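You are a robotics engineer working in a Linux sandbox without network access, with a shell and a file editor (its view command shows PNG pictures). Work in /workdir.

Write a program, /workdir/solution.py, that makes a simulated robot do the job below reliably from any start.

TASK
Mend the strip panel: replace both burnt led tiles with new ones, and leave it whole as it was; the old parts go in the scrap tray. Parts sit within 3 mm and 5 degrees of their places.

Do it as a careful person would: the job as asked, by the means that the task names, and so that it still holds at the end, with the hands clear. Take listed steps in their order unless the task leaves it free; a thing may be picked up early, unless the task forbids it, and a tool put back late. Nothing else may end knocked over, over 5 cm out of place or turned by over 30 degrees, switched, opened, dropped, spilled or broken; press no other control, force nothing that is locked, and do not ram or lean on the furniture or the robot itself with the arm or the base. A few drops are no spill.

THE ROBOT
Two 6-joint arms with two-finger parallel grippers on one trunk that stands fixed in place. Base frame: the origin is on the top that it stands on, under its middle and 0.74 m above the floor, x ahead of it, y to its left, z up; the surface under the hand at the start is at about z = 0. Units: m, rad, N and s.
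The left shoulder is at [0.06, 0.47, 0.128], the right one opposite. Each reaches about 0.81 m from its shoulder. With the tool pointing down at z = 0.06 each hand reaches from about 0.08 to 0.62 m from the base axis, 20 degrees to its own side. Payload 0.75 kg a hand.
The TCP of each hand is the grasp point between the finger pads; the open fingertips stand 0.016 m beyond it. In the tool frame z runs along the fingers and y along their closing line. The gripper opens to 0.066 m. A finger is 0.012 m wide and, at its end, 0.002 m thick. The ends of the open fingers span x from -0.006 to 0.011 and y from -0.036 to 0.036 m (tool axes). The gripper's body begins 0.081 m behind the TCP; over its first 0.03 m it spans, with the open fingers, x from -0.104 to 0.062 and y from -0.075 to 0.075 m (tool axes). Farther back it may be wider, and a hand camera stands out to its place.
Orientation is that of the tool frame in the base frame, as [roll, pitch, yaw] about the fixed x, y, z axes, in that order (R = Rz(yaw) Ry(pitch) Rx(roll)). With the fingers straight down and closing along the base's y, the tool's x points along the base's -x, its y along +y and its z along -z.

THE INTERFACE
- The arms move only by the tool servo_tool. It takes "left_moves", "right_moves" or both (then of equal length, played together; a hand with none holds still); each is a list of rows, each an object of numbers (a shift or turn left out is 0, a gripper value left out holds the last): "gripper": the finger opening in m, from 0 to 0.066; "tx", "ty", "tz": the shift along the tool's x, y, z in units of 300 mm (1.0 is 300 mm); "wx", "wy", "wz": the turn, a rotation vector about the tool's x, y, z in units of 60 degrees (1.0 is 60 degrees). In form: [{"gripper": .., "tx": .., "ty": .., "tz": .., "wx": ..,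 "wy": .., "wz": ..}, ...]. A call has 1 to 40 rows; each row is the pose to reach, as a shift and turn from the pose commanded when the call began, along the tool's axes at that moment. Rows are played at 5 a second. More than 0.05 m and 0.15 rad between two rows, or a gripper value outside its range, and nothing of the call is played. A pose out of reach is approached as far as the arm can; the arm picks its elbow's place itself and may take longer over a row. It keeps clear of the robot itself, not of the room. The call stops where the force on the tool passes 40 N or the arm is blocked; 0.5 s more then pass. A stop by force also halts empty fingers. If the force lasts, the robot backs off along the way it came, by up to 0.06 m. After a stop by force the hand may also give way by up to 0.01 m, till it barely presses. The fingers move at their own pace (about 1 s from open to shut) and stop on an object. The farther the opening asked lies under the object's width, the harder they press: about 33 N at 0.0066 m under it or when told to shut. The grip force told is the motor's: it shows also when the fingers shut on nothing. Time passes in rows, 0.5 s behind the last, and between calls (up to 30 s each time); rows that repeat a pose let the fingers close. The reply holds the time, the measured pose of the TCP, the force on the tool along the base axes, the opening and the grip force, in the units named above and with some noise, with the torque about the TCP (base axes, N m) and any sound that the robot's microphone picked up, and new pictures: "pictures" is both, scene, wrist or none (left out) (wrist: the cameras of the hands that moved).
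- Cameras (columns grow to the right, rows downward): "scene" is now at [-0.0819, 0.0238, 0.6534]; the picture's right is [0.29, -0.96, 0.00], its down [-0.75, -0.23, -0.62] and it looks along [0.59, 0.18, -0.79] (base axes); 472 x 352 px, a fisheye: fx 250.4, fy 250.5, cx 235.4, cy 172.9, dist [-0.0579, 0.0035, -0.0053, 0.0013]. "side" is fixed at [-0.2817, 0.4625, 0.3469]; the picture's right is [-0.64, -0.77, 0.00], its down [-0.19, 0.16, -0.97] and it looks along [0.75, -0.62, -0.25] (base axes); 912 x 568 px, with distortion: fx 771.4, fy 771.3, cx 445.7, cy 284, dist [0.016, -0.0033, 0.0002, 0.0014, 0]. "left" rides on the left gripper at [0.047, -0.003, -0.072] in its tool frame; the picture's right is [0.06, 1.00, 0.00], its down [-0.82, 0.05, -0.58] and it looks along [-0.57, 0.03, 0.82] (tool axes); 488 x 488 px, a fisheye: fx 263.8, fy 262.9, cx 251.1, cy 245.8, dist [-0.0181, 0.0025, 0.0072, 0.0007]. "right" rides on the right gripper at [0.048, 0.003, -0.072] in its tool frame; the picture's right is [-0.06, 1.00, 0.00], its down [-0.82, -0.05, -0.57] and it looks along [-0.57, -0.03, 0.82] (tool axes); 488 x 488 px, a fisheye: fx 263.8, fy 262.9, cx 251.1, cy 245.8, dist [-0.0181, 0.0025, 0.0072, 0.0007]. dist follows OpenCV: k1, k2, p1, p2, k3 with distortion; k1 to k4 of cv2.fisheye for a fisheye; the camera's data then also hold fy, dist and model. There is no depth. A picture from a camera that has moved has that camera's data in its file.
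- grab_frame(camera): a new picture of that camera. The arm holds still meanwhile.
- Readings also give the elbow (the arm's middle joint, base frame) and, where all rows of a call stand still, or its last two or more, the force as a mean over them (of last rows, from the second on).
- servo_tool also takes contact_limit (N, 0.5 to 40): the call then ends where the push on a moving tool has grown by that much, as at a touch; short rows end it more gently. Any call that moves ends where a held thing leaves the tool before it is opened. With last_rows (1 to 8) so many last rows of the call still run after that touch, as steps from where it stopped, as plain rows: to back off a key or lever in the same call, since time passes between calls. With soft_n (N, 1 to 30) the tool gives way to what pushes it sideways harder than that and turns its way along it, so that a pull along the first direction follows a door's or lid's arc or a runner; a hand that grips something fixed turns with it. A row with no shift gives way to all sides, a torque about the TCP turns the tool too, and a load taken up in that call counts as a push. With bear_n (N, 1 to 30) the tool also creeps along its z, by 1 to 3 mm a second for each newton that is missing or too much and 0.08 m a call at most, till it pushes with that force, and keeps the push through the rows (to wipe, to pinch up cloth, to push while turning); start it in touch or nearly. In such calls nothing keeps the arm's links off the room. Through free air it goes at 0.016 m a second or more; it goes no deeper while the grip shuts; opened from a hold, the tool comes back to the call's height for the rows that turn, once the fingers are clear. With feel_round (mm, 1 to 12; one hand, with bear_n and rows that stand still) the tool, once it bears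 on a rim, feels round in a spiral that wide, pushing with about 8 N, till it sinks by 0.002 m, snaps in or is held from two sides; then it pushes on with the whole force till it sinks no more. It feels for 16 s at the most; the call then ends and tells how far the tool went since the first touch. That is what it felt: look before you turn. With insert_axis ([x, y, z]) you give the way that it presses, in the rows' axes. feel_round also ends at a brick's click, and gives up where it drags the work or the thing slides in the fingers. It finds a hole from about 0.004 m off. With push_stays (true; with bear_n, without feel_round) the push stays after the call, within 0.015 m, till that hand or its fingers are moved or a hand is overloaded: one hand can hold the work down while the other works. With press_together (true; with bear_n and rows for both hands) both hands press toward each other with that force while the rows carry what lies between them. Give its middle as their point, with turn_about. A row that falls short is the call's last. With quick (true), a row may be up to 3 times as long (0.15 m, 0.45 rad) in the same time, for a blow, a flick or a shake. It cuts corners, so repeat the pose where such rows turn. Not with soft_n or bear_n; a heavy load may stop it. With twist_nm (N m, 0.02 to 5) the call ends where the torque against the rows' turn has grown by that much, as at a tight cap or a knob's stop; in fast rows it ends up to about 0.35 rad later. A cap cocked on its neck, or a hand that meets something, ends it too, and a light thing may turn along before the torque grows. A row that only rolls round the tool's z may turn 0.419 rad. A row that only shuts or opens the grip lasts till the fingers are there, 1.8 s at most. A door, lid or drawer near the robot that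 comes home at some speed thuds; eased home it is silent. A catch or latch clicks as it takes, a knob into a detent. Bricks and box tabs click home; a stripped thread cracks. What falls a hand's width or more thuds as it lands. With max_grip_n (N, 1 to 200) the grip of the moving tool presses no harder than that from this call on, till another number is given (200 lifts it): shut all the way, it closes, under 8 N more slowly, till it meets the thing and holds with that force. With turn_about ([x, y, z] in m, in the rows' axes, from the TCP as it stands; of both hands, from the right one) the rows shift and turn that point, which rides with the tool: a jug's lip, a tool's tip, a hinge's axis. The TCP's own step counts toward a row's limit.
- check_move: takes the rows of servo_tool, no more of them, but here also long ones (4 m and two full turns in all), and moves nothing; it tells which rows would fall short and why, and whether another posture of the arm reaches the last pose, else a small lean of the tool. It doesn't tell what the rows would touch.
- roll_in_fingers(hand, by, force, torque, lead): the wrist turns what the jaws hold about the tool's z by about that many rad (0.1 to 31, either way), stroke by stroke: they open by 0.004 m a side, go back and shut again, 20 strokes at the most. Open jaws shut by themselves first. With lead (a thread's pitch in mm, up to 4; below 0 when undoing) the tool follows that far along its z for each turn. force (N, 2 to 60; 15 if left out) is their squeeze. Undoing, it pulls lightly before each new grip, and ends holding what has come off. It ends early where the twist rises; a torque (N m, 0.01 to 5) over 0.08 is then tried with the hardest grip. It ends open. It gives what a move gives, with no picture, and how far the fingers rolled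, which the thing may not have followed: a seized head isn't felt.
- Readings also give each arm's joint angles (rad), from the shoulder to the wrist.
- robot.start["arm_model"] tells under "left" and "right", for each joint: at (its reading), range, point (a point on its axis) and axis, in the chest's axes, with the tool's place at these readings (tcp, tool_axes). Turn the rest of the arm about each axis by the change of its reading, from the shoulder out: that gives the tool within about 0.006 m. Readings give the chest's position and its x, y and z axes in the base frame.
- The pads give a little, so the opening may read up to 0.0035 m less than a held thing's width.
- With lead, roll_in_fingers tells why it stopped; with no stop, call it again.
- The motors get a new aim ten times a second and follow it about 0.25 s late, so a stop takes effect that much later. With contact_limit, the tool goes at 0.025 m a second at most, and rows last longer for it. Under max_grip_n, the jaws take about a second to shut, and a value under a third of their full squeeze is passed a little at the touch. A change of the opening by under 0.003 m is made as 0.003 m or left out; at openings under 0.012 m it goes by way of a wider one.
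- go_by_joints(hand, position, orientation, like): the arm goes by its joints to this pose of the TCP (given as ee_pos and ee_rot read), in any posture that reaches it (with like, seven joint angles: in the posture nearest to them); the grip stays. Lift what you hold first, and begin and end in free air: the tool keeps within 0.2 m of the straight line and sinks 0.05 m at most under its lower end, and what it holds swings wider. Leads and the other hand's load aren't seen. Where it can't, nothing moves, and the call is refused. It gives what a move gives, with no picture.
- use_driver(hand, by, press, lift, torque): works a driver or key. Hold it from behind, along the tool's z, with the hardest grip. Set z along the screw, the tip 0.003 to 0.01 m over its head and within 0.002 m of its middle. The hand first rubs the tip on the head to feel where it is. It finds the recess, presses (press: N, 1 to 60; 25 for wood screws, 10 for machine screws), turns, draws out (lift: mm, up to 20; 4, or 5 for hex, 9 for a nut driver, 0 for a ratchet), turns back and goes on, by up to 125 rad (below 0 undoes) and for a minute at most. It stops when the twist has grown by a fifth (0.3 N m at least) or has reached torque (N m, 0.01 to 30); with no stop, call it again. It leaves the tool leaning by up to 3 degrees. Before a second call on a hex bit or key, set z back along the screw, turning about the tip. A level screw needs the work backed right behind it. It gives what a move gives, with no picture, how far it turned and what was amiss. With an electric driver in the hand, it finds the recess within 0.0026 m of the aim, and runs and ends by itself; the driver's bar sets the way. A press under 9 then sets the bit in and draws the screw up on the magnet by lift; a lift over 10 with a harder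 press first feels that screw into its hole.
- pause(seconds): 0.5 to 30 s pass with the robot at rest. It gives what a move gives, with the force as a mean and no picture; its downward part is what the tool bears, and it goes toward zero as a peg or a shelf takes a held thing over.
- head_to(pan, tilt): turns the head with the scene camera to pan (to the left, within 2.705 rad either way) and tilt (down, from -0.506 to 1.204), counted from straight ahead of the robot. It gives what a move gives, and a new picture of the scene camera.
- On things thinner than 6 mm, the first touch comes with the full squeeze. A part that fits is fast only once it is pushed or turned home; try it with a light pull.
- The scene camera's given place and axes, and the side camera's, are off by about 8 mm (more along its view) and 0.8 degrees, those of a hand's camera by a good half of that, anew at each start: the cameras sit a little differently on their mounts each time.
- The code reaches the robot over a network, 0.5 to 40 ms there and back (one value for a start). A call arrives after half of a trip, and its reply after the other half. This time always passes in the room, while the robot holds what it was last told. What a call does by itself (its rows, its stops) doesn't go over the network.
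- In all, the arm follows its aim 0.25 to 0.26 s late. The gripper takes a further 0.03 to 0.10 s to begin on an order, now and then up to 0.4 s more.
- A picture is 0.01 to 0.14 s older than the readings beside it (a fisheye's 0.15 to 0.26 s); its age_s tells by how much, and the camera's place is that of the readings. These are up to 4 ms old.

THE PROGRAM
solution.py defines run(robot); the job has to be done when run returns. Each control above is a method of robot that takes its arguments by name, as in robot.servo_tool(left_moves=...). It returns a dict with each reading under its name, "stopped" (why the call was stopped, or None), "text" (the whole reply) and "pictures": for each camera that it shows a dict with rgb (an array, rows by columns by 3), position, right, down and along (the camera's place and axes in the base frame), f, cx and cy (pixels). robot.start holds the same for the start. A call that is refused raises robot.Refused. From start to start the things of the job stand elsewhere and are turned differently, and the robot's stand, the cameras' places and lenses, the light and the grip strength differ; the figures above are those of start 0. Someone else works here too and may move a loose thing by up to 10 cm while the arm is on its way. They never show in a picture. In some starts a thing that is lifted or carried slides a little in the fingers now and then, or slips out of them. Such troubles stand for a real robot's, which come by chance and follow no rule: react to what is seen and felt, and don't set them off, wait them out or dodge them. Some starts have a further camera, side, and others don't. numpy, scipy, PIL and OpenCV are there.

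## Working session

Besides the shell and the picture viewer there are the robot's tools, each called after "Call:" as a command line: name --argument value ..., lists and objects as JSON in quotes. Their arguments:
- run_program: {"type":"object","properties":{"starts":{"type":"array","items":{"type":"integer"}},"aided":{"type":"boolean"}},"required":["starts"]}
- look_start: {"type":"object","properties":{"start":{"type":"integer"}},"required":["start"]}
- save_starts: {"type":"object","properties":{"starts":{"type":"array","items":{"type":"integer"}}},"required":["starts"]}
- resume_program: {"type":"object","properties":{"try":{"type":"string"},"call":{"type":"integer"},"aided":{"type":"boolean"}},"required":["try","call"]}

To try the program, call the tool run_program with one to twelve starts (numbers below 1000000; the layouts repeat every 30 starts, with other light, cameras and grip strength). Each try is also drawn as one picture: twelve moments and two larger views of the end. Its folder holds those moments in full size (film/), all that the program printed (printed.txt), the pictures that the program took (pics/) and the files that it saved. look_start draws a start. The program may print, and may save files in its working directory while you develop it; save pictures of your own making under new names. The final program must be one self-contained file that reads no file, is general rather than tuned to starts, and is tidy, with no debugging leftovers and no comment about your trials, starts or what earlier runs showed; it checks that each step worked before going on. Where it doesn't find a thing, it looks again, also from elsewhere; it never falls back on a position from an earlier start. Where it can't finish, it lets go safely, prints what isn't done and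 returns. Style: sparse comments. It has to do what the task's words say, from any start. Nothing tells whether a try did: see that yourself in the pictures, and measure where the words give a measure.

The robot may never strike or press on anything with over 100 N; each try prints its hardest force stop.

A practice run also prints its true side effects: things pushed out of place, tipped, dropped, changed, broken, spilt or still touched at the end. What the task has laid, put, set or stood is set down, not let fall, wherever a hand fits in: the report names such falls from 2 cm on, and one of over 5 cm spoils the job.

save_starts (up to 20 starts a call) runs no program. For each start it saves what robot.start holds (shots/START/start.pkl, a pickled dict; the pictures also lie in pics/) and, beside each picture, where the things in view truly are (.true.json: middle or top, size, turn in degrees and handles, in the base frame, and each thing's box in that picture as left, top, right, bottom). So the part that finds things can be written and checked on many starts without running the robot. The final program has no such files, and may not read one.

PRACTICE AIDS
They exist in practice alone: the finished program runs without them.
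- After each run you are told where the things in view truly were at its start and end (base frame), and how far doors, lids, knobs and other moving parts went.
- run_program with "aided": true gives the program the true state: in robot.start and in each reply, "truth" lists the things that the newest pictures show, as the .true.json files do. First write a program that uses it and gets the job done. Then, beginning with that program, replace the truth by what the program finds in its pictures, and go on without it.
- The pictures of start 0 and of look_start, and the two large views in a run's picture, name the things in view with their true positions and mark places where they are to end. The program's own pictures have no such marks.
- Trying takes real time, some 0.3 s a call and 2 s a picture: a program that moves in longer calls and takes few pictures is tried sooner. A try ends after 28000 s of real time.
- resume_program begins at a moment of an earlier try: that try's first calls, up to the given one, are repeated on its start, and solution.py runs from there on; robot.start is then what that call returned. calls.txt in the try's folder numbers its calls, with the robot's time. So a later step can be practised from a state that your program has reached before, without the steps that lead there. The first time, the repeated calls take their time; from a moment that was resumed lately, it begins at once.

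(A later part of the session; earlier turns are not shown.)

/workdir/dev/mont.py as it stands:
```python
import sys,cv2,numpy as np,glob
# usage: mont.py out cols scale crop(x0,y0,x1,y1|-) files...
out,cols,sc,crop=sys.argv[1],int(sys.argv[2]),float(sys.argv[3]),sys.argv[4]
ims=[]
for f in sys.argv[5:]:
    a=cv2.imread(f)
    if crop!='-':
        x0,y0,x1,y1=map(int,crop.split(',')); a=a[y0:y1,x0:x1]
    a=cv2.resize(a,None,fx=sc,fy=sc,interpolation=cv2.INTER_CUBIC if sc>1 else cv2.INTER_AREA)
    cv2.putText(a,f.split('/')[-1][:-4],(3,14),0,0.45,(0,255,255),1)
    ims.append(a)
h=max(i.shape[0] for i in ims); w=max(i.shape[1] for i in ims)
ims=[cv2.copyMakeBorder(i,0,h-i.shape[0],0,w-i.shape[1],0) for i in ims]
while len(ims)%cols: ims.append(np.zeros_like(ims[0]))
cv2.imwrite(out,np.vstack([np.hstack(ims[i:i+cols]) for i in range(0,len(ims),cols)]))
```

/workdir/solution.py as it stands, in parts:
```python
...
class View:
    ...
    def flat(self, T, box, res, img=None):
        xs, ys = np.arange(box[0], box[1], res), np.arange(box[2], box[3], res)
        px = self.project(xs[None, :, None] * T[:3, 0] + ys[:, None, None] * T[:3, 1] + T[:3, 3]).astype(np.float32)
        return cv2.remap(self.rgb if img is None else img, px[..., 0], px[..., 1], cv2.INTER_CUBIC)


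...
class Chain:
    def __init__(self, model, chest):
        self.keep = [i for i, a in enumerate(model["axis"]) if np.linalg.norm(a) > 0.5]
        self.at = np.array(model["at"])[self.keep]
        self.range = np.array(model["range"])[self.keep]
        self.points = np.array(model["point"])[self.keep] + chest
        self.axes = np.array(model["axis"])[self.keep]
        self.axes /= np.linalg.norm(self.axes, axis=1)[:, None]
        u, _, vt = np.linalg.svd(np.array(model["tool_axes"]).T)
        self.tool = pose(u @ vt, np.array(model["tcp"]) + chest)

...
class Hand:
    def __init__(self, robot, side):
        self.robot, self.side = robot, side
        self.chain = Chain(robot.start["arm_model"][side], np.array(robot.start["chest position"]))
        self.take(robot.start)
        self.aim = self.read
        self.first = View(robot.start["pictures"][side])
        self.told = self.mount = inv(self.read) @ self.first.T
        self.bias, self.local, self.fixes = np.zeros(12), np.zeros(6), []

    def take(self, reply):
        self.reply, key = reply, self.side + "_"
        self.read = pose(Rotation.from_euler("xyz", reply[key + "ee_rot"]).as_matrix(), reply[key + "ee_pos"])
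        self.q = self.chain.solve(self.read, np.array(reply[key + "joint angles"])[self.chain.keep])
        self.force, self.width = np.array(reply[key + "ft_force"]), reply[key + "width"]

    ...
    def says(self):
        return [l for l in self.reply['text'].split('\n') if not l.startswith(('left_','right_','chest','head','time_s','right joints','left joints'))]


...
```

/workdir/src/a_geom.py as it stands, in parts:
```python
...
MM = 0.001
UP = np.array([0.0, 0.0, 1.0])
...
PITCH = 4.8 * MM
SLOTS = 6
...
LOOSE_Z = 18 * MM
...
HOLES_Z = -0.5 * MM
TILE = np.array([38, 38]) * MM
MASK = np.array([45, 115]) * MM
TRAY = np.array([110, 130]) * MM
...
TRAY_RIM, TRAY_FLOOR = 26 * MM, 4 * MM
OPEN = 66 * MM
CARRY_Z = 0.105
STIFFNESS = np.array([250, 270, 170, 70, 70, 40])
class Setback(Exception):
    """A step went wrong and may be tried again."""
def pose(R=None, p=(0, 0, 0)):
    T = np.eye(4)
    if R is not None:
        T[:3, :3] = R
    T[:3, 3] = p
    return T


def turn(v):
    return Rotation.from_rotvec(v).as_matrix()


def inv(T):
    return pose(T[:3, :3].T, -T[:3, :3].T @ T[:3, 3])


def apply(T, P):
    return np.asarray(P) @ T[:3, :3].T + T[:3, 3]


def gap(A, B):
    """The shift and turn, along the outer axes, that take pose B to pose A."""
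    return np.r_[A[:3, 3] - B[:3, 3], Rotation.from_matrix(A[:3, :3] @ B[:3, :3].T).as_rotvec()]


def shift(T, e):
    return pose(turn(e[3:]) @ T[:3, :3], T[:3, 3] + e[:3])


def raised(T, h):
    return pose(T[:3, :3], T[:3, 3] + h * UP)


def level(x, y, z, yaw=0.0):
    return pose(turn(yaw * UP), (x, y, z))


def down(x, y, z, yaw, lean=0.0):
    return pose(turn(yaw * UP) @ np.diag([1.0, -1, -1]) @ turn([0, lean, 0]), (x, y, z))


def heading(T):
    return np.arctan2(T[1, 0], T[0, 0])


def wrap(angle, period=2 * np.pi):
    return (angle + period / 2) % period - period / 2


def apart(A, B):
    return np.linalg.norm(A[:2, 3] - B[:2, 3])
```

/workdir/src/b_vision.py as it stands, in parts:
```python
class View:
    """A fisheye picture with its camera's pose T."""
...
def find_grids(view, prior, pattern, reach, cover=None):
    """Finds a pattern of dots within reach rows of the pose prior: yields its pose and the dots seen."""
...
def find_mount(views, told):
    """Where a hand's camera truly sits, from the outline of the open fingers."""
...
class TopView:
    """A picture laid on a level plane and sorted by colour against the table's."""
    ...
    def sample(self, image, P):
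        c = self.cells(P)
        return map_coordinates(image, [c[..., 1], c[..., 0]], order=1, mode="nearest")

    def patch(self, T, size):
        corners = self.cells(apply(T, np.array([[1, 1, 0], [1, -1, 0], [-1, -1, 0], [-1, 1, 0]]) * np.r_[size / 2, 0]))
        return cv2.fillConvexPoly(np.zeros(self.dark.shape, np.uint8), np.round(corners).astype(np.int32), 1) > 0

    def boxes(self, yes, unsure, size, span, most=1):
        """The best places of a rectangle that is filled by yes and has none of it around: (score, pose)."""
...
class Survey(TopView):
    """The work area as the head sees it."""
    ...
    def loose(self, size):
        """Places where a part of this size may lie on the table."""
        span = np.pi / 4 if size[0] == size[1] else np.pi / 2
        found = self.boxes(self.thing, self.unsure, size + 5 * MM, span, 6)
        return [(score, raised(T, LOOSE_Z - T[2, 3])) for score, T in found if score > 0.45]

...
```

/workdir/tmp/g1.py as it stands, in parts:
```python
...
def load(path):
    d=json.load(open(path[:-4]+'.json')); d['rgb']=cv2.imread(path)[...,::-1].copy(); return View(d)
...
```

```bash
cd /workdir && sed -i 's/^HOLES_Z = .*/HOLES_Z = -1.4 * MM/; /^GRIP_Z/d' src/a_geom.py && cat > src/c_arm.py <<'EOF'

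class Chain:
    """An arm's kinematics."""

    def __init__(self, model, chest):
        self.keep = [i for i, a in enumerate(model["axis"]) if np.linalg.norm(a) > 0.5]
        self.at = np.array(model["at"])[self.keep]
        self.points = np.array(model["point"])[self.keep] + chest
        self.axes = np.array(model["axis"])[self.keep]
        self.axes /= np.linalg.norm(self.axes, axis=1)[:, None]
        u, _, vt = np.linalg.svd(np.array(model["tool_axes"]).T)
        self.tool = pose(u @ vt, np.array(model["tcp"]) + chest)
        self.shoulder, elbow, wrist = self.points[[1, 2, 4]]
        self.span = np.linalg.norm(elbow - self.shoulder) + np.linalg.norm(wrist - elbow)
        self.wrist = apply(inv(self.tool), wrist)

    def frames(self, q):
        """The tool's pose and its Jacobian."""
        T, axes, points = np.eye(4), [], []
        for R, a, p in zip(turn(self.axes * (q - self.at)[:, None]), self.axes, self.points):
            axes.append(T[:3, :3] @ a)
            points.append(apply(T, p))
            T = T @ pose(R, p - R @ p)
        T = T @ self.tool
        return T, np.r_[np.cross(axes, T[:3, 3] - points).T, np.transpose(axes)]

    def forward(self, q):
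        return self.frames(q)[0]

    def coords(self, T):
        """Place, tilt and yaw of a pose; the yaw is unwound as the wrist's roll is."""
        axis = np.cross(-UP, T[:3, 2])
        tilt = axis / np.sinc(np.arccos(np.clip(-T[2, 2], -1, 1)) / np.pi)
        reach = apply(T, self.wrist) - self.shoulder
        bearing = np.arctan2(reach[1], reach[0])
        roll = wrap(heading(turn(-tilt) @ T[:3, :3]) - bearing - np.pi)
        return np.r_[T[:3, 3], tilt[:2], bearing + np.pi + roll], bearing, roll

    def solve(self, goal, q=None):
        if q is None:
            (_, bearing, roll), (_, bearing0, roll0) = self.coords(goal), self.coords(self.tool)
            q = self.at + np.r_[(bearing - bearing0) * self.axes[0, 2], 0, 0, 0, 0, (roll - roll0) * np.sign(self.axes[5, 2])]
        for _ in range(40):
            T, J = self.frames(q)
            dq = np.linalg.solve(J.T @ J + 1e-4 * np.eye(6), J.T @ gap(goal, T))
            q = q + dq * min(1, 0.3 / (abs(dq).max() + 1e-12))
            if abs(dq).max() < 1e-6:
                break
        return q

    def line(self, A, B, step):
        a, b = self.coords(A)[0], self.coords(B)[0]
        n = int(max(np.linalg.norm((b - a)[:3]) / step, (np.linalg.norm((b - a)[3:5]) + abs(b - a)[5]) / 0.13)) + 1
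        return [pose(turn(np.r_[c[3:5], 0]) @ down(0, 0, 0, c[5])[:3, :3], c[:3]) for c in np.linspace(a, b, n + 1)[1:]]


class Hand:
    """One arm. Goals are true poses; the offsets of its readings are learnt from sights of the panel."""

    BODY = np.array([[x, y, -0.085] for x in (-0.104, -0.02, 0.062) for y in (-0.075, 0, 0.075)])
    FINGERS = np.array([[0, s * y, z] for s in (1, -1) for y, z in ((0.03, 0.016), (0.042, -0.01))])

    def __init__(self, robot, side):
        self.robot, self.side = robot, side
        self.chain = Chain(robot.start["arm_model"][side], np.array(robot.start["chest position"]))
        self.take(robot.start)
        self.aim = self.read
        self.mount = inv(self.read) @ View(robot.start["pictures"][side]).T
        self.bias, self.local, self.fixes = np.zeros(12), np.zeros(6), []
        self.size = self.held = None
        self.parked = False

    def take(self, reply):
        key = self.side + "_"
        self.text = reply.get("text", "")
        self.read = pose(Rotation.from_euler("xyz", reply[key + "ee_rot"]).as_matrix(), reply[key + "ee_pos"])
        self.q = self.chain.solve(self.read, np.array(reply[key + "joint angles"])[self.chain.keep])
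        self.force = np.array(reply.get(key + "mean force", reply[key + "ft_force"]))
        self.width = reply[key + "width"]

    def model(self, q, bias):
        return shift(self.chain.forward(q + bias[:6]), np.r_[bias[6:9], 0, 0, 0])

    def eye(self, bias):
        return shift(self.mount, np.r_[0, 0, 0, bias[9:]])

    def tcp(self):
        return shift(self.model(self.q, self.bias), self.local)

    def reading_for(self, goal):
        goal = shift(shift(goal, -self.local), np.r_[-self.bias[6:9], 0, 0, 0])
        return self.chain.forward(self.chain.solve(goal) - self.bias[:6])

    def learn(self, camera):
        """Takes in where the camera truly is just now."""
        self.fixes = [(q, T) for q, T in self.fixes if abs(q - self.q).max() > 0.05] + [(self.q, camera)]
        prior = np.r_[0.03, 0.015, 0.015, 0.06, 0.03, 0.04, 0.025, 0.025, 0.01, [0.005] * 3]

        def misses(b):
            each = [gap(T, self.model(q, b) @ self.eye(b)) / np.repeat([0.5 * MM, 0.003], 3) for q, T in self.fixes]
            return np.concatenate(each + [b / prior])

        self.bias = least_squares(misses, self.bias, x_scale=prior, loss="soft_l1", max_nfev=12).x
        self.anchor(camera)

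    def anchor(self, camera):
        self.local = gap(camera @ inv(self.eye(self.bias)), self.model(self.q, self.bias))

    def look(self):
        view = View(self.robot.grab_frame(camera=self.side)["pictures"][self.side])
        view.T = self.tcp() @ self.eye(self.bias)
        return view

    def cover(self):
        return None if self.held is None else (self.tcp() @ self.held, self.size)

    def strain(self, T, scene, room=None, offsets=np.zeros((1, 3))):
        """How awkward pose T is for this arm, at each of the offsets; infinite if out of reach."""
        P = T[:3, 3] + offsets
        reach = P + T[:3, :3] @ self.chain.wrist - self.chain.shoulder - self.bias[6:9]
        reach[:, 2] += max(0, CARRY_Z - T[2, 3])
        slack = self.chain.span - np.linalg.norm(reach, axis=1)
        roll = abs(wrap(self.chain.coords(T)[0][5] - np.arctan2(reach[:, 1], reach[:, 0]) - np.pi))
        cost = (np.maximum(0.1 - slack, 0) / 0.04) ** 2 + (np.maximum(roll - 2.2, 0) / 0.4) ** 2
        cost += (np.arccos(np.clip(-T[2, 2], -1, 1)) / 0.2) ** 2
        body = P[:, None] + self.BODY @ T[:3, :3].T
        clear = scene.sample(scene.headroom, body) + 0.25 * body[..., 2]
        cost += (np.maximum(0.035 - clear.min(1), 0) / 0.012) ** 2
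        if room is not None:
            clear = scene.sample(room, P[:, None] + self.FINGERS @ T[:3, :3].T)
            cost += (np.maximum(0.014 - clear, 0) ** 2).sum(1) / 0.007 ** 2
        return np.where((slack < 0.015) | (np.hypot(*reach.T[:2]) < 0.18) | (roll > 2.8), np.inf, cost)

    def play(self, aims, grip=None):
        """Plays the poses as rows; tells whether all of them ran."""
        self.parked = False
        for first in range(0, len(aims), 40):
            rows = []
            for T in aims[first:first + 40]:
                e = gap(inv(self.aim) @ T, np.eye(4)) / np.repeat([0.3, np.pi / 3], 3)
                rows.append(dict(zip(("tx", "ty", "tz", "wx", "wy", "wz"), map(float, e))))
                if grip is not None:
                    rows[-1]["gripper"] = float(grip)
            reply = self.robot.servo_tool(**{self.side + "_moves": rows})
            self.take(reply)
            self.aim = self.read if reply["stopped"] else T
            notes(self, reply)  #D
            if self.size is not None and self.width < self.size[0] - 6 * MM or "left the" in (reply["stopped"] or ""):
                self.size = self.held = None
                raise Setback("the part slipped out of the fingers")
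            if reply["stopped"]:
                return False
        return True

    def move(self, *goals, step=0.03, grip=None):
        aims = [self.aim]
        for goal in goals:
            aims += self.chain.line(aims[-1], self.reading_for(goal), step)
        if not self.play(aims[1:] + aims[-1:], grip):
            raise Setback("the arm was stopped on its way")

    def travel(self, goal, grip=None):
        """Goes up, along the lane in front of the trunk, and down."""
        ends = [raised(T, max(0, CARRY_Z - T[2, 3])) for T in (self.tcp(), goal)]
        lane = [pose(T[:3, :3], (np.clip(T[0, 3], 0.2, 0.33), *T[1:3, 3])) for T in ends]
        e = gap(*ends)
        near = np.linalg.norm(e[:2]) < 0.06 and np.linalg.norm(e[3:]) < 0.4
        self.move(ends[0], *([] if near else lane), ends[1], goal, grip=grip)

    def park(self):
        if not self.parked:
            self.travel(down(0.27, self.chain.shoulder[1], 0.25, np.pi))
            self.parked = True

    def nudge(self, e, step=0.01):
        aim = shift(self.aim, np.r_[e, np.zeros(6 - len(e))])
        return self.play(self.chain.line(self.aim, aim, step) + [aim] * 2)

    def settle(self, goal, lateral=1.2 * MM, vertical=1.2 * MM, angle=0.012):
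        """Corrects what the joints' friction leaves of the way."""
        for n in range(10):
            e = gap(goal, self.tcp())
            if np.hypot(*e[:2]) < lateral and abs(e[2]) < vertical and abs(e[3:]).max() < angle:
                break
            if not self.nudge(e) or self.force[2] > 20:
                raise Setback("something is in the hand's way")
        log("settle", n, gap(goal, self.tcp()))  #D

    def grip(self, width):
        self.play([self.aim] * 6, grip=width)

    def seize(self, size, held):
        self.grip(0)
        log("seize", self.width)  #D
        if not -4.5 * MM < self.width - size[0] < 3 * MM:
            raise Setback("the fingers did not close on the part")
        self.size, self.held = size, held

    def release(self):
        width = min(self.width + 16 * MM, OPEN)
        self.size = self.held = None
        self.grip(width)
        self.nudge(0.04 * UP, 0.015)

    def lower(self, goal):
        """Goes down till the held part rests on something; gives the height above goal."""
        self.move(raised(goal, 12 * MM))
        free = self.force[2]
        for _ in range(25):
            e = gap(goal, self.tcp())
            if self.force[2] > free + 5 or e[2] > 6 * MM:
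                break
            self.nudge(np.r_[0.4 * e[:2], -(3 if e[2] < -3 * MM else 2) * MM, 0.4 * e[3:]], 0.003)
        log("lower", gap(self.tcp(), goal), free, self.force)  #D
        return -e[2]

    def loaded(self, aim, push):
        """The command that adds a straight downward push to aim."""
        J = self.chain.frames(self.q)[1]
        return self.chain.forward(self.chain.solve(aim, self.q) - push * J[2] / STIFFNESS)

EOF
cat > src/d_job.py <<'EOF'

def grasps(size):
    """Tool poses in a part's frame that pinch it across its width."""
    yaws = np.radians([90, -90, 0, 180] if size is TILE else [90, -90])
    return [down(0, 0, -7 * MM, yaw, lean) @ pose(p=(-2 * MM, 0, -10 * MM))
            for yaw in yaws for lean in np.radians([0, 8, -8, 16, -16, 24, -24])]


def back(T, distance):
    return T @ pose(p=(0, 0, -distance))


def retry(step, *args, tries=4):
    for left in range(tries - 1, -1, -1):
        try:
            return step(*args)
        except Setback as trouble:
            log("SETBACK", step.__name__, trouble)  #D
            if not left:
                raise


class Job:
    def __init__(self, robot):
        self.robot = robot
        self.hands = [Hand(robot, side) for side in ("right", "left")]
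        self.panel = self.scene = None
        self.filled = np.ones(SLOTS, bool)
        self.scrapped = 0

    def slot(self, k):
        return self.panel @ level(0, (k - 2.5) * 8 * PITCH, 0)

    def mask_seat(self, m):
        return self.panel @ level(0, (m - 0.5) * 24 * PITCH, 0)

    def use(self, hand):
        for other in self.hands:
            if other is not hand:
                other.park()

    def survey(self):
        self.use(None)
        self.scene = Survey(View(self.robot.head_to(pan=0.0, tilt=1.05)["pictures"]["scene"]), self.panel)
        self.panel = self.scene.panel
        if self.panel is None or self.scene.tray is None:
            raise Setback("the panel or the scrap tray is not in sight")

    def sight(self, hand, view=None, reach=3, learn=True):
        """Places the hand by the panel's LEDs; gives how many of them show in each slot."""
        view = view or hand.look()
        pattern = np.tile(np.repeat(self.filled, 8), (8, 1))
        found = [(T, seen) for T, seen in find_grids(view, self.panel, pattern, reach, hand.cover())
                 if not hand.fixes or abs(gap(T, self.panel)[2:] / [0.008, 0.05, 0.05, 0.05]).max() < 1]
        if not found:
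            raise Setback("the panel's LEDs are not in sight")
        T, seen = max(found, key=lambda f: f[1].sum())
        log("sight", hand.side, gap(view.T @ inv(view.T) @ T, self.panel), seen.reshape(8, SLOTS, 8).sum((0, 2)))  #D
        view.T = self.panel @ inv(T) @ view.T
        (hand.learn if learn else hand.anchor)(view.T)
        return seen.reshape(8, SLOTS, 8).sum((0, 2))

    def overlook(self, hand, height):
        """A pose from which the hand's camera sees the whole panel."""
        end = np.sign(hand.chain.shoulder[1])
        poses = [self.panel @ down(0, end * 0.07, height, end * np.pi / 2, lean) for lean in np.radians([0, -8, -16])]
        return min(poses, key=lambda T: hand.strain(T, self.scene)[0])

    def calibrate(self, hand):
        """Learns the hand's offsets; gives how burnt each slot looks."""
        self.use(hand)
        views = [View(self.robot.start["pictures"][hand.side]), hand.look()]
        hand.travel(self.overlook(hand, 0.12), grip=OPEN)
        view = hand.look()
        told = hand.mount
        hand.mount = find_mount([view] + views, told)
        log("mount", gap(hand.mount, told))  #D
        view.T = hand.tcp() @ hand.mount
        lit = [self.sight(hand, view, 10)]
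        hand.move(self.overlook(hand, 0.06))
        view = hand.look()
        lit.append(self.sight(hand, view))
        log("bias", np.round(np.degrees(hand.bias[:6]), 1), np.round(hand.bias[6:9] * 1e3))  #D
        top = TopView(view, self.panel, (0.1, 0.15), MM)
        return 64 - np.max(lit, 0) + [top.red[top.patch(self.slot(k), TILE)].sum() / 10 for k in range(SLOTS)]

    def plan(self, size, source, targets, hands=None):
        """The easiest (cost, hand, grasp, target) to take a part from source to one of the targets."""
        room = self.scene.room((source, size + 30 * MM)) if source[2, 3] < 2 * LOOSE_Z else None
        best = (np.inf, None, None, None)
        for hand in hands or self.hands:
            for G in grasps(size):
                first = hand.strain(source @ G, self.scene, room)[0]
                if room is None and abs(G[0, 1]) < 0.5:
                    continue
                for T in targets or [None]:
                    cost = first
                    if T is not None:
                        across = abs((T @ G)[:3, 1] @ self.panel[:3, 0]) > 0.9
                        cost += hand.strain(T @ G, self.scene)[0] if across else np.inf
                    if cost < best[0]:
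                        best = (cost, hand, G, T)
        return best

    def free_spot(self, hand, G, size, source, other=None):
        """A clear place on the table for the part at source, within reach of hand, and of other if given."""
        xy = np.stack(np.meshgrid(np.arange(0.12, 0.48, 0.01), np.arange(-0.36, 0.3, 0.01)), -1).reshape(-1, 2)
        offsets = np.c_[xy, np.zeros(len(xy))]
        room, best = self.scene.room(), (np.inf, None)
        for yaw in [heading(source)] if other is None else heading(self.panel) + np.arange(4) * np.pi / 2:
            T = level(0, 0, LOOSE_Z, yaw)
            outline = apply(T, [[i * size[0] / 2, j * size[1] / 2, 0] for i in (-1, 0, 1) for j in np.linspace(-1, 1, 7)])
            clear = self.scene.sample(room, offsets[:, None] + outline).min(1)
            cost = hand.strain(T @ G, self.scene, room, offsets) + (np.maximum(0.045 - clear, 0) / 0.008) ** 2
            cost += 8 * np.linalg.norm(xy - source[:2, 3], axis=1)
            if other is not None:
                cost += np.min([other.strain(T @ H, self.scene, room, offsets) for H in grasps(size)], 0)
            cost[clear < 0.012] = np.inf
            if cost.min() < best[0]:
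                best = (cost.min(), level(*xy[cost.argmin()], LOOSE_Z, yaw))
        if best[1] is None:
            raise Setback("there is no clear place on the table")
        log("spot", best[0], best[1][:3, 3])  #D
        return best[1]

    def approach(self, hand, goal, size):
        """Brings the open fingers round a part."""
        hand.move(raised(goal, 22 * MM), grip=size[0] + 20 * MM)
        hand.settle(raised(goal, 22 * MM), 2.5 * MM, 8 * MM, 0.03)
        hand.nudge(np.r_[0, 0, goal[2, 3] - hand.tcp()[2, 3]])

    def unplug(self, hand, G, size, seat):
        """Pulls a part straight up off the panel."""
        self.use(hand)
        goal = seat @ G
        hand.travel(back(goal, 0.06), grip=OPEN)
        self.sight(hand)
        self.approach(hand, goal, size)
        self.sight(hand)
        hand.settle(goal)
        hand.seize(size, inv(G))
        hand.held = inv(hand.tcp()) @ seat
        for n in range(16):
            before = hand.force  #D
            hand.nudge(4 * MM * UP, 0.004)
            if hand.tcp()[2, 3] > goal[2, 3] + 7 * MM:
                log("pulled", n, before, gap(hand.tcp(), goal))  #D
                return
        raise Setback("the part does not come off")

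    def set_down(self, hand, place):
        goal = place @ inv(hand.held)
        hand.travel(raised(goal, 0.04))
        if hand.lower(goal) > 6 * MM:
            raise Setback("something lies where the part is to go")
        hand.release()

    def take_off_mask(self, m):
        seat = self.mask_seat(m)
        _, hand, G, _ = self.plan(MASK, seat, None)
        spot = self.free_spot(hand, G, MASK, seat)
        self.unplug(hand, G, MASK, seat)
        self.set_down(hand, spot)

    def find_tray(self, hand, guess):
        top = TopView(hand.look(), level(*guess[:2, 3], 20 * MM, heading(self.panel)), (0.2, 0.2), 2 * MM)
        score, tray = top.boxes(top.red, top.dark & ~top.red, TRAY, np.pi / 2)[0]
        log("tray", score, tray[:3, 3], np.degrees(heading(tray)))  #D
        if score < 0.2:
            raise Setback("the scrap tray is not in sight")
        return tray

    def scrap(self, k):
        hand = self.hands[0]
        _, _, G, _ = self.plan(TILE, self.slot(k), None, [hand])
        self.unplug(hand, G, TILE, self.slot(k))
        self.filled[k] = False
        tray = self.scene.tray
        for _ in range(4):
            over = level(*tray[:2, 3], CARRY_Z, heading(self.panel))
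            over = min((over @ level(0, 0, 0, a) @ inv(hand.held) for a in (0, np.pi)), key=lambda T: hand.strain(T, self.scene)[0])
            hand.travel(over)
            tray, last = self.find_tray(hand, tray), tray
            if apart(tray, last) < 0.03:
                break
        yaw = heading(tray) + np.pi * round((heading(over @ hand.held) - heading(tray)) / np.pi)
        place = tray @ level(0, (0.028, -0.028)[self.scrapped % 2], 0)
        self.set_down(hand, level(*place[:2, 3], LOOSE_Z + TRAY_FLOOR, yaw))
        self.scrapped += 1

    def spy(self, hand, size, guess):
        """Where the loose part near guess lies, as the hand's camera sees it."""
        view = hand.look()
        if size is MASK:
            top = TopView(view, level(*guess[:2, 3], LOOSE_Z, heading(guess)), (0.09, 0.12), MM)
            score, T = top.boxes(top.dark, np.zeros_like(top.dark), MASK, 0.35)[0]
            log("spy mask", score, gap(T, guess))  #D
            return T if score > 0.7 else None
        for T, seen in find_grids(view, guess, np.ones((8, 8), bool), 8):
            log("spy tile", seen.sum(), gap(T, guess))  #D
            if seen.sum() >= 58 and abs(T[2, 3] - LOOSE_Z) < 10 * MM:
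                return level(*T[:3, 3], heading(T))

    def pick(self, size, seats):
        """Picks up a loose part for one of the seats, passing it over the table if need be."""
        for _ in range(3):
            self.survey()
            found = self.scene.loose(size)
            log("loose", [(round(s, 2), np.round(T[:2, 3], 3)) for s, T in found])  #D
            found.sort(key=lambda f: (f[0] < 0.85 * found[0][0], self.plan(size, f[1], seats)[0], apart(f[1], seats[0])))
            for _, part in found:
                if size is MASK:
                    part = level(*part[:3, 3], heading(self.panel) + wrap(heading(part) - heading(self.panel), np.pi))
                choice = None
                for _ in range(4):
                    cost, hand, G, seat = self.plan(size, part, seats)
                    alone = self.plan(size, part, None)
                    if cost > alone[0] + 12:
                        cost, hand, G, seat = alone
                    log("plan", cost, alone[0], hand and hand.side, seat is not None, hand and np.round(hand.chain.coords(part @ G)[0], 2))  #D
                    if hand is None or choice and hand is choice[0] and np.linalg.norm(gap(part @ G, choice[1]) / np.repeat([0.03, 0.3], 3)) < 1:
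                        break
                    self.use(hand)
                    choice = hand, part @ G
                    hand.travel(back(part @ G, 0.08), grip=OPEN)
                    part = self.spy(hand, size, part)
                    if part is None:
                        break
                if part is not None and hand is not None:
                    break
            else:
                raise Setback("no part is in sight")
            hand.move(back(part @ G, 0.04))
            part = self.spy(hand, size, part)
            if part is None:
                raise Setback("the part is gone")
            self.approach(hand, part @ G, size)
            hand.settle(part @ G, 2 * MM, 1.2 * MM, 0.02)
            hand.seize(size, inv(hand.tcp()) @ part)
            hand.move(raised(hand.tcp(), 0.06))
            self.gauge(hand)
            if seat is not None:
                return hand, seat
            other = self.plan(size, seats[0], None)[1]
            self.set_down(hand, self.free_spot(hand, inv(hand.held), size, part, other))
        raise Setback("the part cannot be brought within reach")

    def gauge(self, hand, view=None):
        """Measures how the part sits in the fingers."""
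        view = view or hand.look()
        rows, plane = (24, level(0, 0, HOLES_Z)) if hand.size is MASK else (8, np.eye(4))
        prior = hand.tcp() @ hand.held @ plane
        for T, seen in find_grids(view, prior, np.ones((8, rows), bool), 3):
            log("gauge", seen.sum(), gap(T, prior))  #D
            if seen.sum() > 4 * rows and abs(gap(T, prior)[2]) < 8 * MM:
                hand.held = inv(hand.tcp()) @ T @ inv(plane)
                return
        raise Setback("the part in the fingers cannot be made out")

    def plug(self, hand, seat):
        """Lowers the held part into its seat and presses it home."""
        hand.travel(raised(seat @ inv(hand.held), 0.04))
        if hand.size is TILE:
            self.gauge(hand)
        hand.move(raised(seat @ inv(hand.held), 22 * MM))
        free = hand.force[2]
        self.sight(hand, learn=False)
        goal = seat @ inv(hand.held)
        hand.settle(raised(goal, 22 * MM), 0.8 * MM, 5 * MM, 0.008)
        along, way, stalls = self.panel[:3, 1], 0, 0
        for n in range(70):
            e, push = gap(goal, hand.tcp()), hand.force[2] - free
            log("  dn", -e, np.round(push, 1), hand.force)  #D
            if -e[2] < 5.3 * MM:
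                break
            step = np.r_[0.6 * e[:2], -2 * MM if push < 3.5 else MM if push > 8 else 0, 0.6 * e[3:]]
            if push > 3.5:
                stalls += 1
                if way * (e[:3] @ along) < -(0.5 + stalls / 20) * MM or not way:
                    way = np.sign(e[:3] @ along)
                step[:3] += (way * 1.2 * MM - step[:3] @ along) * along
            hand.nudge(step, 0.002)
        else:
            raise Setback("the part does not go in")
        rest = hand.aim
        for push in np.arange(6, 50, 4):
            ran = hand.play([hand.loaded(rest, push - 2)] + [hand.loaded(rest, push)] * 2)
            log("  press", push, gap(hand.tcp(), goal), hand.force)  #D
            if "snap" in hand.text or not ran:
                break
        snapped = "snap" in hand.text
        hand.play(hand.chain.line(hand.aim, raised(rest, -2 * MM), 0.008) + [raised(rest, -2 * MM)])
        log("  rest", gap(hand.tcp(), goal), hand.force)  #D
        if not snapped:
            raise Setback("the part does not snap in")
        hand.release()

    def fit_tile(self, k):
        hand, seat = self.pick(TILE, [self.slot(k) @ level(0, 0, 0, a) for a in np.arange(4) * np.pi / 2])
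        self.plug(hand, seat)
        self.filled[k] = True
        self.sight(hand)

    def put_on_mask(self, m):
        hand, seat = self.pick(MASK, [self.mask_seat(m)])
        self.plug(hand, seat)
        self.sight(hand)

    def mend(self):
        self.survey()
        log("panel", self.panel[:3, 3], np.degrees(heading(self.panel)))  #D
        marks = np.min([self.calibrate(hand) for hand in self.hands[::-1]], 0)
        log("marks", np.round(marks))  #D
        burnt = sorted(np.argsort(marks)[-2:])
        for m in sorted({k // 3 for k in burnt}):
            self.take_off_mask(m)
            for k in (k for k in burnt if k // 3 == m):
                self.scrap(k)
                self.fit_tile(k)
            self.put_on_mask(m)
        self.use(None)


def run(robot):
    Job(robot).mend()
EOF
cat > src/z_debug.py <<'EOF'


def _f(x):
    if isinstance(x, np.ndarray) and x.shape == (6,) and x.dtype.kind == 'f' and abs(x[:3]).max() < 0.2 and np.any(x != np.round(x, 1)):
        return '[%.1f %.1f %.1f|%.1f %.1f %.1f]' % (*(x[:3] * 1e3), *np.degrees(x[3:]))
    if isinstance(x, np.ndarray):
        return str(np.round(x, 3).tolist()).replace(',', '')
    return '%.3f' % x if isinstance(x, float) else str(x)


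_LOG = []
_REC = None


def log(*a):
    _LOG.append('%3d ' % len(_REC.log) + ' '.join(_f(x) for x in a))


def notes(hand, reply):
    t = [l for l in reply['text'].split('\n') if not l.startswith(('left_', 'right_', 'chest', 'head', 'time_s', 'right joints', 'left joints'))]
    if t:
        log('   >>', ' / '.join(t))


class Rec:
    def __init__(s, r):
        s._r = r; s.start = r.start; s.Refused = r.Refused; s.log = [('start', {}, r.start)]

    def __getattr__(s, n):
        f = getattr(s._r, n)

        def g(**k):
            d = f(**k); s.log.append((n, k, d)); return d
        return g


_run = run


def run(robot):
    global _REC
    import pickle, traceback, time
    _REC = Rec(robot)
    t = time.time()
    try:
        _run(_REC)
    except Exception:
        _LOG.append(traceback.format_exc()); print('CRASH', traceback.format_exc()[-300:])
    finally:
        open('log.txt', 'w').write('\n'.join(_LOG) + '\n')
        pickle.dump(_REC.log, open('log.pkl', 'wb'))
        print('setbacks:', [l[4:] for l in _LOG if 'SETBACK' in l], 'real %.0f s' % (time.time() - t))
EOF
cat > build.sh <<'EOF'
#!/bin/bash
cd /workdir
if [ "$1" = final ]; then cat src/a_geom.py src/b_vision.py src/c_arm.py src/d_job.py | grep -v '#D$' > solution.py
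else cat src/a_geom.py src/b_vision.py src/c_arm.py src/d_job.py src/z_debug.py > solution.py; fi
python3 -m py_compile solution.py && wc -l solution.py
EOF
chmod +x build.sh && ./build.sh && cat > tmp/t1.py <<'EOF'
import pickle,glob,json,time,numpy as np
exec(open('solution.py').read())
class R: pass
for d in sorted(glob.glob('runs/008_*')):
    lg=pickle.load(open(d+'/log.pkl','rb'))
    r=R(); r.start=lg[0][2]; _REC=Rec(r)
    J=Job(r); J.scene=Survey(View([x for n,k,x in lg if n=='head_to'][0]['pictures']['scene'])); J.panel=J.scene.panel
    def show(tag,p,src):
        c,h,G,T=p
        if h is None: print('  ',tag,'none'); return
        X=src@G; co,b,ro=h.chain.coords(X); q=h.chain.solve(X)
        print('  ',tag,'%.1f'%c,h.side,'yaw %.0f lean %.0f roll %.2f'%(np.degrees(wrap(co[5])),np.degrees(np.hypot(*co[3:5])),ro),np.round(q,2),'%.1e'%abs(gap(X,h.chain.forward(q))).max())
    print(d)
    t=time.time()
    for h in J.hands: print('  over',h.side,[round(h.strain(J.overlook(h,z),J.scene)[0],1) for z in (0.12,0.06)])
    for m in (0,1):
        p=J.plan(MASK,J.mask_seat(m),None); show('mask%d'%m,p,J.mask_seat(m)); print('      spot',J.free_spot(p[1],p[2],MASK,J.mask_seat(m))[:2,3])
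    show('pull4',J.plan(TILE,J.slot(4),None,[J.hands[0]]),J.slot(4))
    for s,T in J.scene.loose(TILE)[:2]:
        print('  tile',T[:2,3]); show('alone',J.plan(TILE,T,None),T)
        for k in (0,4): show('to%d'%k,J.plan(TILE,T,[J.slot(k)@level(0,0,0,a) for a in np.arange(4)*np.pi/2]),T)
    print(time.time()-t)
EOF
python3 tmp/t1.py | head -90
```

```text
936 solution.pyTraceback (most recent call last):
  File "/workdir/tmp/t1.py", line 6, in <module>
    r=R(); r.start=lg[0][2]; _REC=Rec(r)
                                  ~~~^^^
  File "<string>", line 911, in __init__
AttributeError: 'R' object has no attribute 'Refused'
```

```bash
cd /workdir && sed -i 's/class R: pass/class R: Refused=None/' tmp/t1.py && python3 tmp/t1.py | awk '/008_start(30|38|55|56)/{p=1} /008_start(31|35|42|47)/{p=0} p'
```

```text
runs/008_start30
  over right [np.float64(0.2), np.float64(0.0)]
  over left [np.float64(0.5), np.float64(0.0)]
   mask0 0.0 right yaw -89 lean 0 roll 0.57 [ 1.02  0.49  1.45 -0.    1.2  -0.57] 1.3e-11
      spot [ 0.19 -0.12]
   mask1 0.1 left yaw 91 lean 0 roll -0.50 [ 1.05  0.54  1.36 -0.    1.24 -0.5 ] 2.5e-11
      spot [0.19 0.13]
   pull4 3.1 right yaw -89 lean 16 roll 0.51 [ 1.08  0.67  1.16  0.15  1.07 -0.57] 5.2e-10
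  tile [ 0.4275 -0.0125]
   alone 5.3 right yaw 75 lean 16 roll -2.68 [0.85 0.75 1.14 0.15 1.   2.62] 3.7e-11
   to0 7.3 right yaw 75 lean 16 roll -2.68 [0.85 0.75 1.14 0.15 1.   2.62] 3.7e-11
   to4 9.0 right yaw -105 lean 16 roll 0.46 [ 0.85  0.76  1.12  0.14  1.02 -0.52] 4.1e-11
  tile [0.1475 0.0075]
   alone 0.0 left yaw 75 lean 0 roll -0.45 [ 1.39  0.54  1.5  -0.    1.11 -0.45] 1.5e-10
   to0 0.1 right yaw 165 lean 0 roll -1.65 [1.39 0.58 1.43 0.   1.14 1.65] 6.8e-11
   to4 0.1 left yaw 75 lean 0 roll -0.45 [ 1.39  0.54  1.5  -0.    1.11 -0.45] 1.5e-10
0.3278210163116455
runs/008_start38
  over right [np.float64(0.0), np.float64(0.0)]
  over left [np.float64(0.7), np.float64(0.1)]
   mask0 0.0 right yaw -90 lean 0 roll 0.48 [ 1.08  0.32  1.72 -0.    1.1  -0.48] 1.7e-11
      spot [ 0.14 -0.13]
   mask1 0.4 left yaw 90 lean 0 roll -0.41 [ 1.16  0.58  1.3  -0.    1.27 -0.41] 1.8e-11
      spot [0.14 0.12]
   pull4 0.7 right yaw -90 lean 8 roll 0.40 [ 1.16  0.57  1.32  0.06  1.13 -0.43] 7.8e-10
  tile [0.3525 0.215 ]
   alone 0.0 left yaw 50 lean 0 roll -1.55 [ 0.72  0.3   1.9  -0.    0.94 -1.55] 1.4e-10
   to0 12.7 left yaw 50 lean 24 roll -1.76 [ 0.5   0.35  1.89  0.48  1.04 -2.04] 4.9e-10
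   to4 0.4 left yaw 50 lean 0 roll -1.55 [ 0.72  0.3   1.9  -0.    0.94 -1.55] 1.4e-10
  tile [ 0.1125 -0.0075]
   alone 1.0 right yaw 135 lean 8 roll -2.19 [1.4  0.46 1.64 0.14 0.97 2.11] 5.4e-12
   to0 1.5 right yaw 135 lean 8 roll -2.19 [1.4  0.46 1.64 0.14 0.97 2.11] 5.4e-12
   to4 2.0 left yaw 45 lean 0 roll -0.89 [ 1.47  0.56  1.45 -0.    1.13 -0.89] 1.2e-10
0.31331515312194824
runs/008_start55
  over right [np.float64(0.2), np.float64(0.0)]
  over left [np.float64(0.6), np.float64(0.1)]
   mask0 0.0 right yaw -90 lean 0 roll 0.56 [ 1.01  0.49  1.45 -0.    1.2  -0.56] 1.3e-11
      spot [ 0.19 -0.07]
   mask1 0.2 left yaw 90 lean 0 roll -0.52 [ 1.04  0.56  1.33 -0.    1.25 -0.52] 2.7e-11
      spot [0.19 0.05]
   pull4 3.1 right yaw -90 lean 16 roll 0.50 [ 1.07  0.67  1.16  0.15  1.07 -0.56] 5.3e-10
  tile [0.4525 0.02  ]
   alone 7.2 left yaw -30 lean 24 roll -2.76 [ 0.91  0.7   1.27 -0.22  0.79 -2.63] 2.1e-10
   to0 15.9 left yaw -30 lean 24 roll -2.76 [ 0.91  0.7   1.27 -0.22  0.79 -2.63] 2.1e-10
   to4 11.2 left yaw -30 lean 16 roll -2.78 [ 0.89  0.78  1.08 -0.12  1.02 -2.73] 6.3e-11
  tile [ 0.4075 -0.055 ]
   alone 1.6 right yaw -165 lean 8 roll -0.64 [ 0.9   0.69  1.23 -0.09  1.11  0.68] 3.2e-10
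   to0 2.1 right yaw -165 lean 8 roll -0.64 [ 0.9   0.69  1.23 -0.09  1.11  0.68] 3.2e-10
   to4 5.1 right yaw -165 lean 8 roll -0.64 [ 0.9   0.69  1.23 -0.09  1.11  0.68] 3.2e-10
0.3089737892150879
runs/008_start56
  over right [np.float64(0.4), np.float64(0.0)]
  over left [np.float64(0.8), np.float64(0.2)]
   mask0 0.0 right yaw -90 lean 0 roll 0.58 [ 0.99  0.51  1.41 -0.    1.22 -0.58] 1.8e-11
      spot [ 0.21 -0.07]
   mask1 0.5 left yaw 90 lean 0 roll -0.56 [ 1.01  0.59  1.28 -0.    1.27 -0.56] 3.3e-11
      spot [0.21 0.05]
   pull4 3.5 right yaw -90 lean 16 roll 0.52 [ 1.05  0.7   1.11  0.15  1.1  -0.57] 8.7e-12
  tile [ 0.4825 -0.0375]
   alone 9.9 right yaw 65 lean 24 roll -2.75 [0.74 0.73 1.22 0.22 0.81 2.63] 1.2e-10
   to0 14.5 right yaw 65 lean 24 roll -2.75 [0.74 0.73 1.22 0.22 0.81 2.63] 1.2e-10
   to4 15.6 right yaw 65 lean 24 roll -2.75 [0.74 0.73 1.22 0.22 0.81 2.63] 1.2e-10
  tile [0.105 0.08 ]
   alone 0.0 left yaw 135 lean 0 roll 0.67 [1.45 0.32 1.87 0.   0.95 0.66] 5.7e-12
   to0 2.8 right yaw 135 lean 8 roll -2.23 [1.44 0.74 1.14 0.12 1.18 2.19] 1.4e-11
   to4 0.5 left yaw 135 lean 0 roll 0.67 [1.45 0.32 1.87 0.   0.95 0.66] 5.7e-12
0.3077244758605957
```

```bash
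cd /workdir && sed -i 's/if cost > alone\[0\] + 12:/if cost > alone[0] + 6:/' src/d_job.py && ./build.sh
```

```text
936 solution.py
```

Call:
run_program --starts '[0]' --aided true

```text
start 0: the program ran to its end; ended at 105 s after 72 calls; force stops 0; side effects: none; picture: runs/009_start0/film.png
truly, at the start (base frame, m): led tile middle [0.31, 0.086, 0.044], turned -90.0 degrees; led tile middle [0.439, -0.013, 0.008], turned -6.0 degrees; led tile middle [0.31, 0.009, 0.044], turned -90.0 degrees; led tile middle [0.31, -0.029, 0.044], turned -90.0 degrees; led tile middle [0.31, -0.068, 0.044], turned -90.0 degrees; led tile middle [0.158, 0.007, 0.008], turned -18.0 degrees; louvred mask middle [0.31, 0.048, 0.046], turned -90.0 degrees; louvred mask middle [0.31, -0.068, 0.046], turned -90.0 degrees; burnt led tile middle [0.31, 0.048, 0.044], turned -90.0 degrees; burnt led tile middle [0.31, -0.106, 0.044], turned -90.0 degrees; scrap tray inside top [0.33, -0.285, 0.004], turned -90.0 degrees; scrap tray middle [0.33, -0.285, 0.013], turned -90.0 degrees; leaflet middle [0.623, 0.054, 0.133], turned -85.0 degrees; blue driver middle [0.36, 0.475, 0.01], turned -89.0 degrees; short green bar middle [0.265, 0.475, 0.009], turned -2.0 degrees
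truly, at the end (base frame, m): led tile middle [0.31, 0.086, 0.044], turned -90.0 degrees; led tile middle [0.439, -0.013, 0.008], turned -6.0 degrees; led tile middle [0.31, 0.009, 0.044], turned -90.0 degrees; led tile middle [0.31, -0.029, 0.044], turned -90.0 degrees; led tile middle [0.31, -0.068, 0.044], turned -90.0 degrees; led tile middle [0.158, 0.007, 0.008], turned -18.0 degrees; louvred mask middle [0.31, 0.048, 0.046], turned -90.0 degrees; louvred mask middle [0.194, -0.12, 0.01], turned -90.0 degrees; burnt led tile middle [0.31, 0.048, 0.044], turned -90.0 degrees; burnt led tile middle [0.362, -0.297, 0.012], turned 180.0 degrees; scrap tray inside top [0.33, -0.285, 0.004], turned -90.0 degrees; short green bar middle [0.265, 0.475, 0.009], turned -2.0 degrees; long green bar middle [0.265, 0.525, 0.009], turned -94.0 degrees; blue driver middle [0.36, 0.475, 0.01], turned -89.0 degrees; short green bar middle [0.265, 0.575, 0.009], turned -4.0 degrees; long green bar middle [0.362, 0.525, 0.009], turned -88.0 degrees
CRASH ^^^^^^^^^^^^^^^^^^^^^^^^^^^^^^^^^^^^^^^^^^^^^^^^^^^^
  File "solution.py", line 769, in <lambda>
    found.sort(key=lambda f: (f[0] < 0.85 * found[0][0], self.plan(size, f[1], seats)[0], apart(f[1], seats[0])))
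                                            ~~~~~^^^
IndexError: list index out of range

setbacks: [] real 229 s
```

```bash
cd /workdir && cat runs/009_start0/log.txt | head -60; python3 dev/mont.py tmp/m.png 3 0.9 - $(ls runs/009_start0/pics/*_right.png | tail -2) $(ls runs/009_start0/pics/*_scene.png | tail -1)
```

```text
  4 panel [0.318 -0.003 0.054] -0.412
  7 mount [6.2 4.7 -5.3|0.0 0.0 -0.1]
  7 sight left [-10.9 -9.2 3.0|-0.6 1.6 0.3] [32 61 64 64 53 64]
  9 sight left [-1.4 -0.5 -1.5|-0.1 0.1 -0.1] [42 64 64 64 53 64]
  9 bias [-0.0 -0.6 0.3 -1.7 -0.1 -0.2] [4.0 4.0 -4.0]
 13 mount [-3.5 3.1 1.5|0.0 0.1 0.0]
 13 sight right [-21.1 2.2 6.0|3.8 4.3 -0.7] [51 64 64 64 53 64]
 15 sight right [1.0 0.2 0.6|0.2 0.2 -0.8] [51 64 64 64 53 47]
 15 bias [0.4 0.1 0.0 -5.9 0.6 -0.3] [-0.0 17.0 -0.0]
 15 marks [21.0 0.0 0.0 0.0 18.0 0.0]
 15 spot 1.018 [0.2 -0.11 0.018]
 17 sight right [0.4 0.2 0.4|-0.1 -0.3 0.2] [51 64 64 64 53 61]
 19 settle 1 [-0.5 -0.2 -0.1|-0.2 0.4 -0.2]
 21 sight right [0.1 -0.3 -0.5|0.1 0.1 0.0] [51 64 64 64 51 24]
 27 settle 6 [-0.0 0.4 0.7|0.3 -0.1 0.1]
 28 seize 0.043
 31    >> heard: pop
 31 pulled 2 [1.22 2.99 -11.4] [-0.0 -0.3 10.6|0.1 0.0 -0.2]
 40 lower [0.5 -0.1 -0.8|0.0 -0.0 0.1] 1.100 [-0.15 -2.36 8.44]
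 44 sight right [-0.3 -0.1 0.4|-0.0 -0.1 -0.0] [53 64 64 64 50 21]
 45 settle 0 [-1.9 -1.4 -5.2|-0.3 0.4 -0.4]
 47 sight right [-0.0 0.4 -0.1|0.0 -0.0 0.1] [52 64 64 63 17 5]
 52 settle 5 [0.4 0.7 1.1|0.2 -0.1 0.0]
 53 seize 0.036
 55    >> heard: pop
 58 pulled 4 [0.63 0.13 -2.71] [-0.5 -0.6 11.2|-0.8 0.6 -0.4]
 60 tray 0.623 [0.337 -0.291 0.02] -90.412
 69 lower [0.9 -0.2 -0.0|0.2 0.1 -0.0] 1.700 [0.23 0.23 10.83]
 73 loose [(np.float64(0.78), array([ 0.442, -0.005])), (np.float64(0.71), array([0.162, 0.012])), (np.float64(0.54), array([ 0.2  , -0.145])), (np.float64(0.5), array([0.362, 0.525])), (np.float64(0.49), array([0.265, 0.525])), (np.float64(0.48), array([ 0.197, -0.08 ]))]
Traceback (most recent call last):
  File "solution.py", line 930, in run
    _run(_REC)
    ~~~~^^^^^^
  File "solution.py", line 884, in run
    Job(robot).mend()
    ~~~~~~~~~~~~~~~^^
  File "solution.py", line 878, in mend
    self.fit_tile(k)
    ~~~~~~~~~~~~~^^^
  File "solution.py", line 858, in fit_tile
    hand, seat = self.pick(TILE, [self.slot(k) @ level(0, 0, 0, a) for a in np.arange(4) * np.pi / 2])
                 ~~~~~~~~~^^^^^^^^^^^^^^^^^^^^^^^^^^^^^^^^^^^^^^^^^^^^^^^^^^^^^^^^^^^^^^^^^^^^^^^^^^^^
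  File "solution.py", line 769, in pick
    found.sort(key=lambda f: (f[0] < 0.85 * found[0][0], self.plan(size, f[1], seats)[0], apart(f[1], seats[0])))
    ~~~~~~~~~~^^^^^^^^^^^^^^^^^^^^^^^^^^^^^^^^^^^^^^^^^^^^^^^^^^^^^^^^^^^^^^^^^^^^^^^^^^^^^^^^^^^^^^^^^^^^^^^^^^^
  File "solution.py", line 769, in <lambda>
    found.sort(key=lambda f: (f[0] < 0.85 * found[0][0], self.plan(size, f[1], seats)[0], apart(f[1], seats[0])))
                                            ~~~~~^^^
IndexError: list index out of range
```

View /workdir/tmp/m.png

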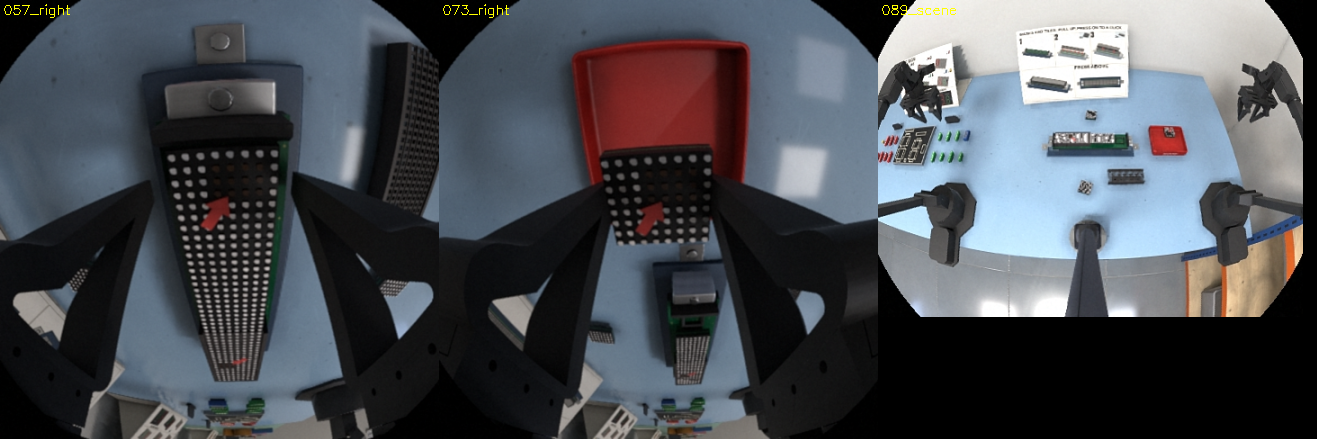

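```bash
cd /workdir && cat runs/009_start0/calls.txt | sed -n '58,64p' | cut -c1-200; cat > tmp/t2.py <<'EOF'
import pickle,glob,json,time,numpy as np
exec(open('solution.py').read())
class Replay:
    def __init__(s,path): s.log=pickle.load(open(path,'rb')); s.start=s.log[0][2]; s.i=0; s.Refused=RuntimeError
    def __getattr__(s,n):
        def g(**k):
            s.i+=1
            if s.i>=len(s.log): raise EOFError
            assert s.log[s.i][0]==n,(s.i,n,s.log[s.i][0]); return s.log[s.i][2]
        return g
tops=[]
_init=TopView.__init__
def init(self,view,frame,half,res):
    _init(self,view,frame,half,res); self.rgb=view.flat(frame,half,res); tops.append(self)
TopView.__init__=init
_REC=Rec(Replay('runs/009_start0/log.pkl')); t=time.time()
try: Job(_REC).mend()
except Exception as e: print(repr(e))
print('cpu',time.time()-t)
top=[t for t in tops if t.res==2*MM][0]
a=np.hstack([top.rgb.clip(0,255).astype(np.uint8),np.dstack([top.red*255,top.dark*255,0*top.red]).astype(np.uint8)])
cv2.imwrite('tmp/m.png',cv2.resize(a,None,fx=3,fy=3,interpolation=cv2.INTER_NEAREST)[...,::-1])
print(top.red.sum(1).max()*2)
EOF
python3 tmp/t2.py
```

```text
58 82.5 s servo_tool
59 82.5 s grab_frame
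60 87.4 s servo_tool
61 88.3 s servo_tool
62 89.6 s servo_tool
63 90.9 s servo_tool
64 92.2 s servo_tool
IndexError('list index out of range')
cpu 4.631052732467651
114
```

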